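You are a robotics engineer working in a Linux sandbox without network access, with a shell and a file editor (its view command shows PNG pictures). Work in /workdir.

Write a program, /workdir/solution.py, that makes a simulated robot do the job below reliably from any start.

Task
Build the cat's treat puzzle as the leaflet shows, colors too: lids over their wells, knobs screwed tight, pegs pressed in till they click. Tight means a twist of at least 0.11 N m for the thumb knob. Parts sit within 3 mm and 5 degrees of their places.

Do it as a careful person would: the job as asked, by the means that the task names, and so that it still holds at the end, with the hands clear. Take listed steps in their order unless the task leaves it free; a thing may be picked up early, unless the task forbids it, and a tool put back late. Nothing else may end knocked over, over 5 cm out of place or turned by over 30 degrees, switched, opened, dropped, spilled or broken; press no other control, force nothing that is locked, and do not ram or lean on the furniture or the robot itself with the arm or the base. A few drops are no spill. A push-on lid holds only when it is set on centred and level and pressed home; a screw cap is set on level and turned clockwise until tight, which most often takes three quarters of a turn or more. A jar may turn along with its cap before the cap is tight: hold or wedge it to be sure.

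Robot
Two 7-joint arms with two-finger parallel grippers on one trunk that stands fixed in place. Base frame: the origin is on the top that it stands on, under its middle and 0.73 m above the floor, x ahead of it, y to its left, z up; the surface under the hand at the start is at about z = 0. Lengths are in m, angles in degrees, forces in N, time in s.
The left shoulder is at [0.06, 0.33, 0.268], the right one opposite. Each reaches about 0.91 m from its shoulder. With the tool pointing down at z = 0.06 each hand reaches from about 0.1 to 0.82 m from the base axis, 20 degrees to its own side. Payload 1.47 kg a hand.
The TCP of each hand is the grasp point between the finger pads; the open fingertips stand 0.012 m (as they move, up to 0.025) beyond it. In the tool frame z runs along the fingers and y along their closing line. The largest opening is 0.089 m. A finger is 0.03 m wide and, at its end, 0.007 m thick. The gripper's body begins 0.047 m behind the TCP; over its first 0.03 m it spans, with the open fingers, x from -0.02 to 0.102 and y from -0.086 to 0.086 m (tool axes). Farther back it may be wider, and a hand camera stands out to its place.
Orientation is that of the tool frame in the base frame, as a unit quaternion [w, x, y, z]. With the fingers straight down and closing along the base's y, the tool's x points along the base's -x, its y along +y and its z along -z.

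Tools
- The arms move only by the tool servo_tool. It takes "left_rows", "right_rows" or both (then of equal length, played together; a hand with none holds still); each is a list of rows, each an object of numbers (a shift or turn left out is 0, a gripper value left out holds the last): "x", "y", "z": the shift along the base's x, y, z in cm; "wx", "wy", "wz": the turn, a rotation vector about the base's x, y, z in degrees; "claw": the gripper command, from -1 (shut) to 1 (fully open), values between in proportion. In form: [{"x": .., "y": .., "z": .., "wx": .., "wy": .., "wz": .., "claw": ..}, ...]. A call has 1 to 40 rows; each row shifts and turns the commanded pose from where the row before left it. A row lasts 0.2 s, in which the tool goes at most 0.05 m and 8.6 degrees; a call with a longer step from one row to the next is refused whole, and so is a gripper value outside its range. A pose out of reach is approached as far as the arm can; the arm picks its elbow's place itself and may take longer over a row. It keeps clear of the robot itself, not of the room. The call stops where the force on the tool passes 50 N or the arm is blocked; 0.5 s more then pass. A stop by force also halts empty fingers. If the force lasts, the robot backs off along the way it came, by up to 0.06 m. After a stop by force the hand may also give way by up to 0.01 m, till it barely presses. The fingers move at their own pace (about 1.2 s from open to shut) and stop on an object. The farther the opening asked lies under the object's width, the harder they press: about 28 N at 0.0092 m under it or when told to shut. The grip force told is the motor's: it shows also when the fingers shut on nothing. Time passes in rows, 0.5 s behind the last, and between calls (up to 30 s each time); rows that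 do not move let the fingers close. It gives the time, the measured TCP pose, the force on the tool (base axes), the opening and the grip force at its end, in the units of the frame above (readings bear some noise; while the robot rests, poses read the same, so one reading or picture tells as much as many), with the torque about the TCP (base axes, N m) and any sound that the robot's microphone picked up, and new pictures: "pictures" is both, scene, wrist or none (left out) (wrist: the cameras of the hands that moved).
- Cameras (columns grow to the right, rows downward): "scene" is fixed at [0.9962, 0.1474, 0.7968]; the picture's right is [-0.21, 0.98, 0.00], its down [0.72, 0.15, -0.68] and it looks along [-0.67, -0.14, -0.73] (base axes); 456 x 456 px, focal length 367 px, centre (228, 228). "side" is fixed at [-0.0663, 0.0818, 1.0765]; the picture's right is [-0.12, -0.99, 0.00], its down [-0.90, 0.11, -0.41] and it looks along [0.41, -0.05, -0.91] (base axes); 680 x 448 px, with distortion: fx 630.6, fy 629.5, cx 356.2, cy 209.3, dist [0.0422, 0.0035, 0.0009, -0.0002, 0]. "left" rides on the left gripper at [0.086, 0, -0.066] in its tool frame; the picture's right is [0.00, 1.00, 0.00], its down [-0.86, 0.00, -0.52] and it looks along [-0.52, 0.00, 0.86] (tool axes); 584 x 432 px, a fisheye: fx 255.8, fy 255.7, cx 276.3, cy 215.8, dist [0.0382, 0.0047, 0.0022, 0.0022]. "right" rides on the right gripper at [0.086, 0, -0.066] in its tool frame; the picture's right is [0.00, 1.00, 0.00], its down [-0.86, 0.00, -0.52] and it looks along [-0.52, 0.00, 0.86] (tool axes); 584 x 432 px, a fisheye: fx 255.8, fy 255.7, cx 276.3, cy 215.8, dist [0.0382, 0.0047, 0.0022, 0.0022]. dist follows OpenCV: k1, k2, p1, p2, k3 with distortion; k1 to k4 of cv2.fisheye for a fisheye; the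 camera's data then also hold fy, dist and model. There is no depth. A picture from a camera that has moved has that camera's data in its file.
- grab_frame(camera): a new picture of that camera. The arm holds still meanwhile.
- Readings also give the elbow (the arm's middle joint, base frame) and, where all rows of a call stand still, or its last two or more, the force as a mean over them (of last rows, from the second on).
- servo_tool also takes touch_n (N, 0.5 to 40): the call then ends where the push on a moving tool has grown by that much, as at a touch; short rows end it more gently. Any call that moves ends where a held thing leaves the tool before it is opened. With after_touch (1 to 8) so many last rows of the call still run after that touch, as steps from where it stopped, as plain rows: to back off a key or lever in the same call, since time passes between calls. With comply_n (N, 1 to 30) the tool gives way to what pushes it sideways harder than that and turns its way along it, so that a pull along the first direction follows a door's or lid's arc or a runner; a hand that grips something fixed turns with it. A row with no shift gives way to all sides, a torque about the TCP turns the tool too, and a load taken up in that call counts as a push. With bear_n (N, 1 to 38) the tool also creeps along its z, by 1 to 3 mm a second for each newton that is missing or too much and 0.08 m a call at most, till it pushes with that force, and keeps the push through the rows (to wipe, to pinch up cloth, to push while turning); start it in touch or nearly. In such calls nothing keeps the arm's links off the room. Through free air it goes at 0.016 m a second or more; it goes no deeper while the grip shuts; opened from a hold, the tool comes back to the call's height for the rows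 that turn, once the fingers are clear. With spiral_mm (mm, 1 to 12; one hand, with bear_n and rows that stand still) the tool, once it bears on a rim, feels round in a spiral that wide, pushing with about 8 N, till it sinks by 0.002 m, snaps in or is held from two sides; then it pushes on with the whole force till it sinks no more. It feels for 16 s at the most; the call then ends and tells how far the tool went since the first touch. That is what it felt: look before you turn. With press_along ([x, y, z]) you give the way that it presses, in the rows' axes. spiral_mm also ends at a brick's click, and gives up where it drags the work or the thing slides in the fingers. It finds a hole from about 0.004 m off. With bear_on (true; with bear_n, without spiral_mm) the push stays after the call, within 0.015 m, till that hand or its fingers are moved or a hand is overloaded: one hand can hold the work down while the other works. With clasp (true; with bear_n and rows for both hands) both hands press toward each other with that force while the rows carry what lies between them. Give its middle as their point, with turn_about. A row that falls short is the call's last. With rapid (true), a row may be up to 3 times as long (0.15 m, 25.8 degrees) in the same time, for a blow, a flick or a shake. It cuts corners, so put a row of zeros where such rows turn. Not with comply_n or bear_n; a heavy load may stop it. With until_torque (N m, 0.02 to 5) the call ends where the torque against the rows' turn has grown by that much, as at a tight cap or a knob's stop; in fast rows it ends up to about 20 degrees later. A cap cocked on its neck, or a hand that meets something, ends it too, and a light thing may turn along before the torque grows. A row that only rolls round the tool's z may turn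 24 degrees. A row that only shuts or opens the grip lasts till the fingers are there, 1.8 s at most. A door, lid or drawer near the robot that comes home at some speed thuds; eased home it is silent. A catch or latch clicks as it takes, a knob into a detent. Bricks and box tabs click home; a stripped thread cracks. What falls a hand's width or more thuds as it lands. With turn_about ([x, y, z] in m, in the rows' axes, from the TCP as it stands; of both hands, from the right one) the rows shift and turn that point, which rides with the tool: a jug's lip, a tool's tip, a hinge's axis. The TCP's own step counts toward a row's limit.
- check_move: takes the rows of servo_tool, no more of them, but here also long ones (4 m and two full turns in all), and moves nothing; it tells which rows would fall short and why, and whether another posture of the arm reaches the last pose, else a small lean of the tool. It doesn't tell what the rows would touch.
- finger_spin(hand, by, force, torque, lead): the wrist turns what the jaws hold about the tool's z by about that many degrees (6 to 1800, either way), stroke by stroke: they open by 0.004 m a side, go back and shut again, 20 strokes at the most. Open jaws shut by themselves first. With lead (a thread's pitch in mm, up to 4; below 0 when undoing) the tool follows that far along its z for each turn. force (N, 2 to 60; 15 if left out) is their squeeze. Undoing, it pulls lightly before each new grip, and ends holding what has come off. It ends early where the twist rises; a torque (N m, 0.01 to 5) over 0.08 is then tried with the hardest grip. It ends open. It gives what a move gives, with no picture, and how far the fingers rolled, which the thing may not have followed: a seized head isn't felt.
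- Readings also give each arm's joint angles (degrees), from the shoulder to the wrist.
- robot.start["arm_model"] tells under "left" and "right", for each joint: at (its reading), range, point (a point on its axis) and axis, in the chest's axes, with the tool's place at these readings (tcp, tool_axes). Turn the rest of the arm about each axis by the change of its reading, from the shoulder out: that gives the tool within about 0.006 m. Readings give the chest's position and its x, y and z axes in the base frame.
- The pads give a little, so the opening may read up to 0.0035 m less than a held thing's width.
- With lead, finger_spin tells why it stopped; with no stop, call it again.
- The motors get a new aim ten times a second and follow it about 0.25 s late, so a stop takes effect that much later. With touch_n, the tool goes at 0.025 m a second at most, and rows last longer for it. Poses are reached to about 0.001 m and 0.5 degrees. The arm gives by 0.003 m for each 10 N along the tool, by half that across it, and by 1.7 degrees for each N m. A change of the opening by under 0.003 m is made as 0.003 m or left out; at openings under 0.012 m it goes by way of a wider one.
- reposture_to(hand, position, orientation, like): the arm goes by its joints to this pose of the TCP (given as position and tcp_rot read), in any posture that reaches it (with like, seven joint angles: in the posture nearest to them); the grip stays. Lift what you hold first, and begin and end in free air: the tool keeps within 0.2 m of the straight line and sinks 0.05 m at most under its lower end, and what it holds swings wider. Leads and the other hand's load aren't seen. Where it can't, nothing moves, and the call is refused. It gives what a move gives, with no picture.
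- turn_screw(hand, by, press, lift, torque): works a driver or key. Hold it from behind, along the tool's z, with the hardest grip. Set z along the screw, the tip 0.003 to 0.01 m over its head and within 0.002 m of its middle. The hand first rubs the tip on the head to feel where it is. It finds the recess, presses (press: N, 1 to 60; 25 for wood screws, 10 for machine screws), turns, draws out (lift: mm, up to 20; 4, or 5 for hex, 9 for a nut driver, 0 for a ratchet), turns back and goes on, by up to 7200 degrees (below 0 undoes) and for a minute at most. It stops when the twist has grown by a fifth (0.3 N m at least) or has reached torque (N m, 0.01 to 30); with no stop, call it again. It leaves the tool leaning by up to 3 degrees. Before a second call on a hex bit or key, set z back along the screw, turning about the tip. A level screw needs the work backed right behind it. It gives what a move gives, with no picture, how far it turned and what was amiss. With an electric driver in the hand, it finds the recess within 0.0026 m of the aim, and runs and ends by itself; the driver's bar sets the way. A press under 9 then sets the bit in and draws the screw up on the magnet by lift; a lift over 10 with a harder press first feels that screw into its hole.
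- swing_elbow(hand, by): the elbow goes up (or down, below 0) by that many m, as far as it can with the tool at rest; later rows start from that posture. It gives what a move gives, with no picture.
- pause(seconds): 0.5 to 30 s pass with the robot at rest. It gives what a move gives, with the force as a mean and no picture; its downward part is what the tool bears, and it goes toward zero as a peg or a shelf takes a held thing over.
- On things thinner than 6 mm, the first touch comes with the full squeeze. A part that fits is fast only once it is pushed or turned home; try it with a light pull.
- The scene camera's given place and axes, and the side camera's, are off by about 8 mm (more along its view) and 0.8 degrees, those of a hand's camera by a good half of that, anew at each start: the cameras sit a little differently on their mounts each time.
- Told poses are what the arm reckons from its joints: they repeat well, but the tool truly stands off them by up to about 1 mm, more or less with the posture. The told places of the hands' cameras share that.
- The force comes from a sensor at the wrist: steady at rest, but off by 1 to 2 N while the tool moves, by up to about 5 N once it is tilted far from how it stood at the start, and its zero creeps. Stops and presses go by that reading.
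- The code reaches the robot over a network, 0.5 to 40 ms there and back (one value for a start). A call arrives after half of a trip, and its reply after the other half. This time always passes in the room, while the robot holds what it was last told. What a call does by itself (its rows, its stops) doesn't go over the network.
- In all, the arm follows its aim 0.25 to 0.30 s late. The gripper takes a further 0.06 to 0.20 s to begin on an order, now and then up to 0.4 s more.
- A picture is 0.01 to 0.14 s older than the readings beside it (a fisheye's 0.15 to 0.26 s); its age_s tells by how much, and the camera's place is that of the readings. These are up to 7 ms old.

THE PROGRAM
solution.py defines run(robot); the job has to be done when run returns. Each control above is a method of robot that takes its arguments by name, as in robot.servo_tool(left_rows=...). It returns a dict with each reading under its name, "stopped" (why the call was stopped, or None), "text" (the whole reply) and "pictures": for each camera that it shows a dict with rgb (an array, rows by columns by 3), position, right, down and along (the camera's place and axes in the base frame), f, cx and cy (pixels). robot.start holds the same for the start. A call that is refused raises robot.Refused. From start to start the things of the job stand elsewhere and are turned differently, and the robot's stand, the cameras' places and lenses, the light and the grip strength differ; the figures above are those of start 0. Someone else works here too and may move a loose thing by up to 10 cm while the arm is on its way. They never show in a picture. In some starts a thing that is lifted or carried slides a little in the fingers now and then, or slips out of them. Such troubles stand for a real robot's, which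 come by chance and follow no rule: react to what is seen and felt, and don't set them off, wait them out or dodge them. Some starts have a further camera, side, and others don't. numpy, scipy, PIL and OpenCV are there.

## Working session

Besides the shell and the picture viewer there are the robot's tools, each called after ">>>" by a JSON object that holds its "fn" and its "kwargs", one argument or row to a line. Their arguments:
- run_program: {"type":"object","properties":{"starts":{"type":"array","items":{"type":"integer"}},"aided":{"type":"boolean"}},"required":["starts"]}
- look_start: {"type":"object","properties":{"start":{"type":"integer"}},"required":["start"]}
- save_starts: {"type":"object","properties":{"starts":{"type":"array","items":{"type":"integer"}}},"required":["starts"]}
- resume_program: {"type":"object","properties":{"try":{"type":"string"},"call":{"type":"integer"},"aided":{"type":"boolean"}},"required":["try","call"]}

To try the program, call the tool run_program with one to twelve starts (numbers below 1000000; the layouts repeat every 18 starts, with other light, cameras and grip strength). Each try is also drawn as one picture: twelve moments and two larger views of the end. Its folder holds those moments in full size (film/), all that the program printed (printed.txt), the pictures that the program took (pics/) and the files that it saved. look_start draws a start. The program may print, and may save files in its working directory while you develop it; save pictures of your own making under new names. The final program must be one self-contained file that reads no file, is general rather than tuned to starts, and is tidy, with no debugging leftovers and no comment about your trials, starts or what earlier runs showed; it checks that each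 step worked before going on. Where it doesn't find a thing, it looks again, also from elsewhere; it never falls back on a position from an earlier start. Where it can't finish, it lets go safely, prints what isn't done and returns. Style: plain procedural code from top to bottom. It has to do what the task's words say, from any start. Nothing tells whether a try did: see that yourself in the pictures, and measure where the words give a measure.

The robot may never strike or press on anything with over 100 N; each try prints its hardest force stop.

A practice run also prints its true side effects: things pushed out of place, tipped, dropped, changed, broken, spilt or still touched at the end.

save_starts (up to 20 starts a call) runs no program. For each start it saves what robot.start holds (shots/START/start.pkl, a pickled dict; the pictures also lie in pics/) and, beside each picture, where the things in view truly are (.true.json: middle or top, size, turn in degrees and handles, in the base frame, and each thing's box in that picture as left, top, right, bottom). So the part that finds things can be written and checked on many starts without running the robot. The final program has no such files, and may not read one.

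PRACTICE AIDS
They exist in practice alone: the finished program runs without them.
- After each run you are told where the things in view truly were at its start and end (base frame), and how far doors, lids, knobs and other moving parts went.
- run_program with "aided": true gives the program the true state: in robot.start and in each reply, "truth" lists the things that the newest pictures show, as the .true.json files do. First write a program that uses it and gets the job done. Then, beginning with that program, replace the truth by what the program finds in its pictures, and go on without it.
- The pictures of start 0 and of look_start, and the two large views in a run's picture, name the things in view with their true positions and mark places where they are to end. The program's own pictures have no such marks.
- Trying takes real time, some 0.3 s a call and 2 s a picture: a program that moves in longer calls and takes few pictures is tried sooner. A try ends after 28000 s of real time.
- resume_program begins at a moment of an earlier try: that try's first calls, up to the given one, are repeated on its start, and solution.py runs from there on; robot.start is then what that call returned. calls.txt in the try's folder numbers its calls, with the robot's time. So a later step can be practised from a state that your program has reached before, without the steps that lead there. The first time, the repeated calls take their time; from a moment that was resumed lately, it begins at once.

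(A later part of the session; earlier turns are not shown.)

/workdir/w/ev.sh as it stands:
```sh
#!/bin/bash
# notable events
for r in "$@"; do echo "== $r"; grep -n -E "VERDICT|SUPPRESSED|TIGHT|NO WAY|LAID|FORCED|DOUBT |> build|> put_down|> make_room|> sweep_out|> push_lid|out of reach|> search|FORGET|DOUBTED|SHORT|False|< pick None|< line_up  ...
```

>>> {"fn": "run_program", "kwargs": {
  "starts": [8,1522,1331,933,1035,1237],
  "aided": true
}}

```text
start 8: the program ran to its end; ended at 1551 s after 770 calls; force stops 0; side effects: none; picture: runs/029_start8/film.png
truly, at the start (base frame, m): treat cup middle [0.26, 0.246, 0.028], turned 83.0 degrees; treat cup middle [0.301, 0.316, 0.028], turned -11.0 degrees; treat cup middle [0.207, 0.416, 0.028], turned -112.0 degrees; swivel lid middle [0.552, -0.194, 0.014], turned -1.0 degrees; swivel lid middle [0.387, -0.289, 0.015], turned 161.0 degrees; forked post middle [0.475, 0.35, 0.059], turned -90.0 degrees; forked post middle [0.475, 0.28, 0.059], turned -90.0 degrees; tipping drum middle [0.386, 0.331, 0.045], turned -70.0 degrees; tall peg middle [0.415, -0.139, 0.018], turned 91.0 degrees; short peg middle [0.347, -0.368, 0.013], turned -132.0 degrees; short peg middle [0.435, -0.212, 0.018], turned 167.0 degrees; tall peg middle [0.555, -0.229, 0.015], turned 52.0 degrees; thumb knob middle [0.196, -0.055, 0.019], turned -68.0 degrees; thumb knob middle [0.306, -0.321, 0.019], turned -76.0 degrees; puzzle base middle [0.365, 0.05, 0.033], turned -90.0 degrees; blue project board middle [0.36, 0.05, 0.013], turned -90.0 degrees
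truly, at the end (base frame, m): treat cup middle [0.302, 0.149, 0.039], turned 62.0 degrees; treat cup middle [0.302, 0.068, 0.039], turned -90.0 degrees; treat cup middle [0.302, -0.012, 0.039], turned -80.0 degrees; swivel lid middle [0.366, 0.051, 0.04], turned -90.0 degrees; swivel lid middle [0.367, 0.147, 0.04], turned -90.0 degrees; forked post middle [0.433, 0.081, 0.07], turned -90.0 degrees; forked post middle [0.432, 0.162, 0.07], turned -90.0 degrees; tipping drum middle [0.432, 0.122, 0.096], turned -90.0 degrees; tall peg middle [0.436, 0.01, 0.056], turned -109.0 degrees; short peg middle [0.404, -0.03, 0.048], turned -136.0 degrees; short peg middle [0.437, -0.07, 0.047], turned -75.0 degrees; tall peg middle [0.37, -0.07, 0.056], turned 130.0 degrees; thumb knob middle [0.366, 0.171, 0.057], turned 17.0 degrees; thumb knob middle [0.366, 0.074, 0.057], turned -133.0 degrees; address label middle [0.24, 0.56, 0.077], turned -90.0 degrees; red shorts middle [0.304, -0.529, 0.034], its own corners (two of the hem, then the upper outer ends) [[0.258, -0.519, 0.001], [0.267, -0.648, 0.001], [0.371, -0.647, 0.005], [0.397, -0.499, 0.002]], the middle of its top edge [0.324, -0.605, 0.001], 18% lying open

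start 1522: the program ran to its end; ended at 741 s after 256 calls; force stops 0; side effects: none; picture: runs/029_start1522/film.png
truly, at the start (base frame, m): treat cup middle [0.189, 0.264, 0.028], turned 174.0 degrees; treat cup middle [0.236, 0.399, 0.028], turned -20.0 degrees; treat cup middle [0.15, 0.071, 0.028], turned -23.0 degrees; swivel lid middle [0.315, -0.242, 0.015], turned 162.0 degrees; swivel lid middle [0.357, -0.325, 0.015], turned 41.0 degrees; forked post middle [0.425, 0.3, 0.059], turned -90.0 degrees; forked post middle [0.425, 0.23, 0.059], turned -90.0 degrees; tipping drum middle [0.347, 0.301, 0.045], turned -90.0 degrees; tall peg middle [0.473, 0.078, 0.018], turned 47.0 degrees; short peg middle [0.521, -0.336, 0.009], turned 14.0 degrees; short peg middle [0.486, -0.253, 0.018], turned 129.0 degrees; tall peg middle [0.517, -0.464, 0.009], turned -72.0 degrees; thumb knob middle [0.179, -0.199, 0.019], turned -164.0 degrees; thumb knob middle [0.235, -0.335, 0.019], turned 149.0 degrees; treat puzzle leaflet middle [0.607, 0.0, 0.133], turned -90.0 degrees; puzzle base middle [0.315, 0.0, 0.033], turned -90.0 degrees
truly, at the end (base frame, m): treat cup middle [0.189, 0.264, 0.028], turned 174.0 degrees; treat cup middle [0.236, 0.399, 0.028], turned -20.0 degrees; treat cup middle [0.15, 0.071, 0.028], turned -23.0 degrees; swivel lid middle [0.316, 0.098, 0.04], turned -89.0 degrees; swivel lid middle [0.316, 0.001, 0.04], turned -89.0 degrees; forked post middle [0.425, 0.3, 0.059], turned -90.0 degrees; forked post middle [0.425, 0.23, 0.059], turned -90.0 degrees; tipping drum middle [0.347, 0.301, 0.045], turned -90.0 degrees; tall peg middle [0.474, 0.079, 0.018], turned 52.0 degrees; short peg middle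 [0.521, -0.336, 0.009], turned 14.0 degrees; short peg middle [0.486, -0.253, 0.018], turned 129.0 degrees; tall peg middle [0.517, -0.464, 0.009], turned -72.0 degrees; thumb knob middle [0.316, 0.122, 0.057], turned -105.0 degrees; thumb knob middle [0.316, 0.025, 0.057], turned 167.0 degrees; address label middle [0.19, 0.51, 0.077], turned -90.0 degrees; label feeder middle [0.216, 0.51, 0.04], turned -90.0 degrees

start 1331: the program ran to its end; ended at 590 s after 382 calls; force stops 1, the hardest at 50 N; side effects: none; picture: runs/029_start1331/film.png
truly, at the start (base frame, m): treat cup middle [0.212, 0.23, 0.028], turned 18.0 degrees; treat cup middle [0.229, 0.408, 0.026], turned -113.0 degrees; treat cup middle [0.201, 0.149, 0.028], turned -33.0 degrees; swivel lid middle [0.346, -0.228, 0.015], turned -69.0 degrees; swivel lid middle [0.418, -0.365, 0.015], turned -154.0 degrees; forked post middle [0.475, 0.3, 0.059], turned -90.0 degrees; forked post middle [0.475, 0.23, 0.059], turned -90.0 degrees; tipping drum middle [0.327, 0.261, 0.045], turned 141.0 degrees; tall peg middle [0.493, -0.009, 0.018], turned -175.0 degrees; short peg middle [0.439, -0.278, 0.018], turned 170.0 degrees; short peg middle [0.53, -0.285, 0.018], turned 107.0 degrees; tall peg middle [0.524, -0.382, 0.018], turned 96.0 degrees; thumb knob middle [0.191, -0.086, 0.019], turned 36.0 degrees; thumb knob middle [0.299, -0.372, 0.019], turned 46.0 degrees; puzzle base middle [0.365, 0.0, 0.033], turned -90.0 degrees; blue project board middle [0.36, 0.0, 0.013], turned -90.0 degrees
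truly, at the end (base frame, m): treat cup middle [0.212, 0.23, 0.028], turned 18.0 degrees; treat cup middle [0.229, 0.409, 0.026], turned -113.0 degrees; treat cup middle [0.201, 0.149, 0.028], turned -33.0 degrees; swivel lid middle [0.346, -0.228, 0.015], turned -69.0 degrees; swivel lid middle [0.418, -0.365, 0.015], turned -154.0 degrees; forked post middle [0.475, 0.3, 0.059], turned -90.0 degrees; forked post middle [0.475, 0.23, 0.059], turned -90.0 degrees; tipping drum middle [0.327, 0.261, 0.045], turned 141.0 degrees; tall peg middle [0.437, -0.04, 0.056], turned -78.0 degrees; short peg middle [0.405, -0.08, 0.047], turned -159.0 degrees; short peg middle [0.437, -0.12, 0.047], turned -94.0 degrees; tall peg middle [0.37, -0.12, 0.056], turned 95.0 degrees; thumb knob middle [0.191, -0.086, 0.019], turned 36.0 degrees; thumb knob middle [0.299, -0.372, 0.019], turned 46.0 degrees; address label middle [0.24, 0.51, 0.077], turned -90.0 degrees; label feeder middle [0.266, 0.51, 0.04], turned -90.0 degrees

start 933: the program ran to its end; ended at 1732 s after 883 calls; force stops 0; side effects: none; picture: runs/029_start933/film.png
truly, at the start (base frame, m): treat cup middle [0.228, -0.049, 0.028], turned 100.0 degrees; treat cup middle [0.193, 0.266, 0.028], turned 94.0 degrees; treat cup middle [0.215, 0.059, 0.028], turned 130.0 degrees; swivel lid middle [0.41, -0.198, 0.015], turned 131.0 degrees; swivel lid middle [0.537, -0.35, 0.015], turned -55.0 degrees; forked post middle [0.475, 0.35, 0.059], turned -90.0 degrees; forked post middle [0.475, 0.28, 0.059], turned -90.0 degrees; tipping drum middle [0.335, 0.335, 0.045], turned 11.0 degrees; tall peg middle [0.517, -0.122, 0.018], turned 154.0 degrees; short peg middle [0.318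, -0.382, 0.009], turned 74.0 degrees; short peg middle [0.511, -0.236, 0.018], turned 171.0 degrees; tall peg middle [0.557, -0.254, 0.015], turned -32.0 degrees; thumb knob middle [0.187, 0.134, 0.019], turned -161.0 degrees; thumb knob middle [0.236, -0.292, 0.019], turned 47.0 degrees; puzzle base middle [0.365, 0.05, 0.033], turned -90.0 degrees; blue project board middle [0.36, 0.05, 0.013], turned -90.0 degrees
truly, at the end (base frame, m): treat cup middle [0.301, 0.15, 0.039], turned 121.0 degrees; treat cup middle [0.301, 0.069, 0.039], turned -31.0 degrees; treat cup middle [0.302, -0.01, 0.039], turned 102.0 degrees; swivel lid middle [0.367, 0.051, 0.04], turned -88.0 degrees; swivel lid middle [0.366, 0.148, 0.04], turned -90.0 degrees; forked post middle [0.432, 0.082, 0.07], turned -90.0 degrees; forked post middle [0.431, 0.162, 0.07], turned -90.0 degrees; tipping drum middle [0.432, 0.123, 0.096], turned -90.0 degrees; tall peg middle [0.37, -0.07, 0.056], turned 171.0 degrees; short peg middle [0.405, -0.03, 0.047], turned 101.0 degrees; short peg middle [0.437, -0.07, 0.047], turned -137.0 degrees; tall peg middle [0.436, 0.011, 0.056], turned -44.0 degrees; thumb knob middle [0.365, 0.172, 0.057], turned -171.0 degrees; thumb knob middle [0.366, 0.075, 0.057], turned 47.0 degrees; red shorts middle [0.303, -0.529, 0.033], its own corners (two of the hem, then the upper outer ends) [[0.258, -0.519, 0.001], [0.267, -0.648, 0.001], [0.371, -0.648, 0.005], [0.397, -0.499, 0.002]], the middle of its top edge [0.324, -0.605, 0.001], 18% lying open; address label middle [0.24, 0.56, 0.077], turned -90.0 degrees

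start 1035: the program ran to its end; ended at 608 s after 265 calls; force stops 0; side effects: none; picture: runs/029_start1035/film.png
truly, at the start (base frame, m): treat cup middle [0.218, 0.355, 0.028], turned 47.0 degrees; treat cup middle [0.314, 0.425, 0.028], turned 144.0 degrees; treat cup middle [0.224, 0.285, 0.028], turned 159.0 degrees; swivel lid middle [0.375, -0.179, 0.015], turned -90.0 degrees; swivel lid middle [0.538, -0.356, 0.014], turned -109.0 degrees; forked post middle [0.475, 0.35, 0.059], turned -90.0 degrees; forked post middle [0.475, 0.28, 0.059], turned -90.0 degrees; tipping drum middle [0.452, 0.429, 0.045], turned -53.0 degrees; tall peg middle [0.501, 0.001, 0.018], turned -153.0 degrees; short peg middle [0.535, -0.072, 0.018], turned 176.0 degrees; short peg middle [0.433, -0.325, 0.018], turned 75.0 degrees; tall peg middle [0.437, -0.275, 0.018], turned 164.0 degrees; thumb knob middle [0.22, -0.199, 0.019], turned -118.0 degrees; thumb knob middle [0.252, -0.26, 0.019], turned -81.0 degrees; puzzle base middle [0.365, 0.05, 0.033], turned -90.0 degrees; blue project board middle [0.36, 0.05, 0.013], turned -90.0 degrees
truly, at the end (base frame, m): treat cup middle [0.218, 0.355, 0.028], turned 47.0 degrees; treat cup middle [0.314, 0.425, 0.028], turned 144.0 degrees; treat cup middle [0.224, 0.285, 0.028], turned 159.0 degrees; swivel lid middle [0.367, 0.148, 0.04], turned -91.0 degrees; swivel lid middle [0.485, -0.239, 0.031], turned -121.0 degrees; forked post middle [0.475, 0.35, 0.059], turned -90.0 degrees; forked post middle [0.475, 0.28, 0.059], turned -90.0 degrees; tipping drum middle [0.452, 0.429, 0.045], turned -53.0 degrees; tall peg middle [0.501, 0.001, 0.018], turned -153.0 degrees; short peg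 middle [0.535, -0.072, 0.018], turned 176.0 degrees; short peg middle [0.433, -0.325, 0.018], turned 74.0 degrees; tall peg middle [0.437, -0.275, 0.018], turned 164.0 degrees; thumb knob middle [0.368, 0.172, 0.057], turned -22.0 degrees; thumb knob middle [0.207, -0.307, 0.019], turned -88.0 degrees; red shorts middle [0.303, -0.529, 0.034], its own corners (two of the hem, then the upper outer ends) [[0.258, -0.519, 0.001], [0.267, -0.648, 0.001], [0.371, -0.648, 0.005], [0.397, -0.499, 0.002]], the middle of its top edge [0.324, -0.605, 0.001], 18% lying open; address label middle [0.24, 0.56, 0.077], turned -90.0 degrees
Not done: the teal lid at [ 0.002 -0.015] on the base.
Not done: the white knob at [0.002 0.025] on the base.

start 1237: the program ran to its end; ended at 515 s after 304 calls; force stops 0; side effects: none; picture: runs/029_start1237/film.png
truly, at the start (base frame, m): treat cup middle [0.228, 0.074, 0.028], turned 175.0 degrees; treat cup middle [0.186, 0.244, 0.028], turned 21.0 degrees; treat cup middle [0.275, 0.327, 0.028], turned 83.0 degrees; swivel lid middle [0.341, -0.196, 0.015], turned -84.0 degrees; swivel lid middle [0.375, -0.289, 0.015], turned -90.0 degrees; forked post middle [0.475, 0.35, 0.059], turned -90.0 degrees; forked post middle [0.475, 0.28, 0.059], turned -90.0 degrees; tipping drum middle [0.357, 0.429, 0.045], turned 93.0 degrees; tall peg middle [0.486, 0.03, 0.018], turned -161.0 degrees; short peg middle [0.375, -0.362, 0.014], turned -33.0 degrees; short peg middle [0.534, -0.344, 0.018], turned -115.0 degrees; tall peg middle [0.426, -0.366, 0.009], turned 74.0 degrees; thumb knob middle [0.249, -0.213, 0.019], turned 6.0 degrees; thumb knob middle [0.26, -0.331, 0.019], turned 142.0 degrees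; puzzle base middle [0.365, 0.05, 0.033], turned -90.0 degrees; blue project board middle [0.36, 0.05, 0.013], turned -90.0 degrees
truly, at the end (base frame, m): treat cup middle [0.228, 0.074, 0.028], turned 175.0 degrees; treat cup middle [0.186, 0.244, 0.028], turned 21.0 degrees; treat cup middle [0.275, 0.327, 0.028], turned 83.0 degrees; swivel lid middle [0.341, -0.196, 0.015], turned -84.0 degrees; swivel lid middle [0.375, -0.289, 0.015], turned -90.0 degrees; forked post middle [0.433, 0.081, 0.07], turned 90.0 degrees; forked post middle [0.433, 0.162, 0.07], turned -90.0 degrees; tipping drum middle [0.434, 0.122, 0.096], turned -89.0 degrees; tall peg middle [0.486, 0.03, 0.018], turned -161.0 degrees; short peg middle [0.375, -0.362, 0.014], turned -34.0 degrees; short peg middle [0.534, -0.344, 0.018], turned -115.0 degrees; tall peg middle [0.426, -0.366, 0.009], turned 75.0 degrees; thumb knob middle [0.249, -0.213, 0.019], turned 6.0 degrees; thumb knob middle [0.26, -0.331, 0.019], turned 142.0 degrees; red shorts middle [0.303, -0.529, 0.034], its own corners (two of the hem, then the upper outer ends) [[0.258, -0.519, 0.001], [0.267, -0.648, 0.001], [0.371, -0.648, 0.005], [0.397, -0.499, 0.002]], the middle of its top edge [0.324, -0.605, 0.001], 18% lying open; address label middle [0.24, 0.56, 0.077], turned -90.0 degrees
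```

```bash
cd /workdir/w; ./ev.sh 029_start1035 029_start1522 029_start1331 | cut -c1-170 | head -120
```

```text
== 029_start1035
54: 65 117.9 > build (<step lid teal [0.002 0.082 0. ]>)
   76: 76 138.6 FORCED DROP <teal lid [0.3682 0.1473 0.0835] tilt0.1 yaw89.8>
   77: 77 140.2 travel SHORT right [[0.3675 0.1347 0.0956] tilt0.4 yaw-90.2] [[0.368 0.1345 0.1038] tilt0.3 yaw-90.2] [ 48.9 24.7 8.4 105.8 -4.7 49.6 -30
   78: 77 140.2 FORGET <teal lid [0.3682 0.1472 0.0838] tilt0.1 yaw89.8>
   79: 77 140.2 < line_up None  
   80: 77 140.2 < set_in False  
   81: 77 140.2 > search ()
133: 113 190.8 > build (<step lid teal [ 0.002 -0.015 0. ]>)
   154: 127 218.1 FORCED DROP <teal lid [ 0.465 -0.1859 0.0966] tilt7.1 yaw79.1>
   155: 128 219.7 travel SHORT right [[0.3667 0.0394 0.0963] tilt0.1 yaw89.4] [[ 0.4632 -0.1995 0.1145] tilt7.1 yaw78.8] [ 31.7 0.1 -16.3 137.8 10.7 40.6
   156: 128 219.7 FORGET <teal lid [ 0.4652 -0.186 0.0966] tilt7.1 yaw79.3>
   157: 128 219.7 < line_up None  
   158: 128 219.7 < set_in False  
   159: 128 219.7 > search ()
   172: 154 249.3 > make_room (<step lid teal [ 0.002 -0.015 0. ]>)
   173: 154 249.3 < make_room False  
   174: 154 249.3 > sweep_out (<step lid teal [ 0.002 -0.015 0. ]>)
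   186: 154 249.3 push_along False <teal lid [ 0.49 -0.2402 0.0233] tilt6.9 yaw57.4>
   198: 154 249.3 push_along False <teal lid [ 0.49 -0.2402 0.0233] tilt6.9 yaw57.4>
   199: 154 249.3 < sweep_out False  
   200: 154 249.3 < build False  
201: 154 249.3 > build (<step knob white [0.002 0.122 0.013]
   224: 166 283.6 > put_down (right,<step knob white [0.002 0.122 0.013]>)
   231: 167 287.6 FORCED DROP <white knob [ 0.3196 -0.2495 0.0338] tilt0.5 yaw-15.2>
   232: 168 289.0 FORGET <white knob [ 0.3196 -0.2495 0.0337] tilt0.5 yaw-15.2>
   234: 168 289.0 > search ()
   246: 179 306.6 doubt DOUBT <white knob [ 0.2894 -0.2517 0.0185] tilt0.6 yaw-1.1>
   247: 179 306.6 confirmed False <white knob [ 0.2894 -0.2517 0.0185] tilt0.6 yaw-1.1>
   248: 179 306.6 < pick None  
   249: 179 306.6 > search ()
   253: 188 319.4 DOUBTED <white knob [ 0.2894 -0.2517 0.0185] tilt0.6 yaw-1.1>
   256: 194 329.3 DOUBTED <white knob [ 0.2894 -0.2517 0.0185] tilt0.6 yaw-1.1>
   260: 201 340.8 DOUBTED <white knob [ 0.2894 -0.2517 0.0185] tilt0.6 yaw-1.1>
   263: 207 349.3 FORGET <white knob [ 0.2894 -0.2517 0.0185] tilt0.6 yaw-1.1>
   293: 224 386.9 > put_down (right,<step knob white [0.002 0.122 0.013]>)
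356: 258 584.3 > build (<step lid teal [ 0.002 -0.015 0. ]>)
   359: 258 584.3 > make_room (<step lid teal [ 0.002 -0.015 0. ]>)
   360: 258 584.3 < make_room False  
   361: 258 584.3 > sweep_out (<step lid teal [ 0.002 -0.015 0. ]>)
   373: 258 584.3 push_along False <teal lid [ 0.49 -0.2402 0.0233] tilt6.9 yaw57.4>
   385: 258 584.3 push_along False <teal lid [ 0.49 -0.2402 0.0233] tilt6.9 yaw57.4>
   386: 258 584.3 < sweep_out False  
   387: 258 584.3 < build False  
   395: 265 607.9 VERDICT BAD ['lid [-0.1 97.3 0. ] tilt0 dy-1', 'knob [ 0.8 97.3 0. ] tilt0 dy0'] ['lid', 'knob']
== 029_start1522
147: 121 206.2 > build (<step knob white [0.002 0.122 0.013]
   169: 131 229.3 > put_down (right,<step knob white [0.002 0.122 0.013]>)
233: 166 424.2 > build (<step knob white [0.002 0.025 0.013]
   255: 179 448.8 > put_down (right,<step knob white [0.002 0.025 0.013]>)
   317: 214 656.5 > push_lid (left,<teal lid [0.3156 0.0995 0.0399] tilt0.1 yaw90.5>,22.833318361350628)
   322: 221 673.8 > push_lid (left,<teal lid [0.3164 0.0025 0.0398] tilt0.1 yaw90.5>,30.256227374789624)
   332: 231 692.1 > push_lid (left,<teal lid [0.325 0.1 0.0402] tilt0.1 yaw112.4>,-22.036921658769757)
   347: 244 714.8 > push_lid (left,<teal lid [0.3285 0.0043 0.04 ] tilt0.2 yaw119.9>,-29.61414194698034)
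   357: 256 741.0 VERDICT OK [] []
== 029_start1331
54: 65 114.8 > build (<step short peg orange [ 0.072 -0.12 -
   77: 79 136.8 FORCED DROP <orange short peg [ 0.5014 -0.2818 0.0609] tilt79.9 yaw117.6>
   78: 80 138.2 travel SHORT right [[ 0.3751 -0.3008 0.0795] tilt55.2 yaw-105.5] [[ 0.4888 -0.2903 0.0764] tilt11.6 yaw-153.3] [ 24.2 4.5 -20.7 142.4 22.
   79: 80 138.2 FORGET <orange short peg [ 0.5014 -0.282 0.0606] tilt80.0 yaw117.6>
   80: 80 138.2 < hand_over False  
   81: 80 138.2 > search ()
161: 144 222.6 > build (<step short peg orange [ 0.04 -0.08 
   183: 158 247.8 > put_down (right,<step short peg orange [ 0.04 -0.08 -0.012]>)
   190: 159 251.3 FORCED DROP <orange short peg [ 0.4309 -0.2832 0.0614] tilt89.7 yaw160.3>
   191: 160 252.8 travel SHORT right [[ 0.3945 -0.291 0.0478] tilt0.0 yaw125.2] [[ 0.4213 -0.2795 0.0774] tilt0.1 yaw160.5] [ 0.1 -3.9 7.9 149.6 1. 34.4 
   192: 160 252.8 FORGET <orange short peg [ 0.4314 -0.2831 0.0614] tilt90.0 yaw160.2>
   194: 160 252.8 > search ()
   220: 181 283.6 > put_down (right,<step short peg orange [ 0.04 -0.08 -0.012]>)
302: 237 362.1 > build (<step tall peg green [ 0.072 -0.04 -
   325: 251 385.6 FORCED DROP <green tall peg [ 0.4539 -0.3281 0.0669] tilt67.1 yaw144.3>
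   326: 252 386.9 travel SHORT right [[ 0.3758 -0.2976 0.0843] tilt54.9 yaw-105.0] [[ 0.4472 -0.3398 0.0806] tilt27.8 yaw-142.5] [ 4.6 1.2 -17.3 145.1 45
   327: 252 386.9 FORGET <green tall peg [ 0.454 -0.3282 0.0668] tilt67.1 yaw144.3>
   328: 252 386.9 < hand_over False  
   329: 252 386.9 > search ()
   398: 306 477.1  left {} [ 0.4362 -0.039 0.1132] F [-1. 0.2 1.3] w 0.0 heard: snap / stopped in row 1 (left hand): the force on the tool passed its lim
407: 310 481.5 > build (<step tall peg green [ 0.005 -0.12 -
   430: 323 506.3 FORCED DROP <green tall peg [ 0.3809 -0.2794 0.0795] tilt34.8 yaw167.2>
   431: 324 507.7 FORGET <green tall peg [ 0.3809 -0.2793 0.0794] tilt34.7 yaw167.2>
   432: 324 507.7 < hand_over False  
   433: 324 507.7 > search ()
   505: 382 590.3 VERDICT OK [] []
```

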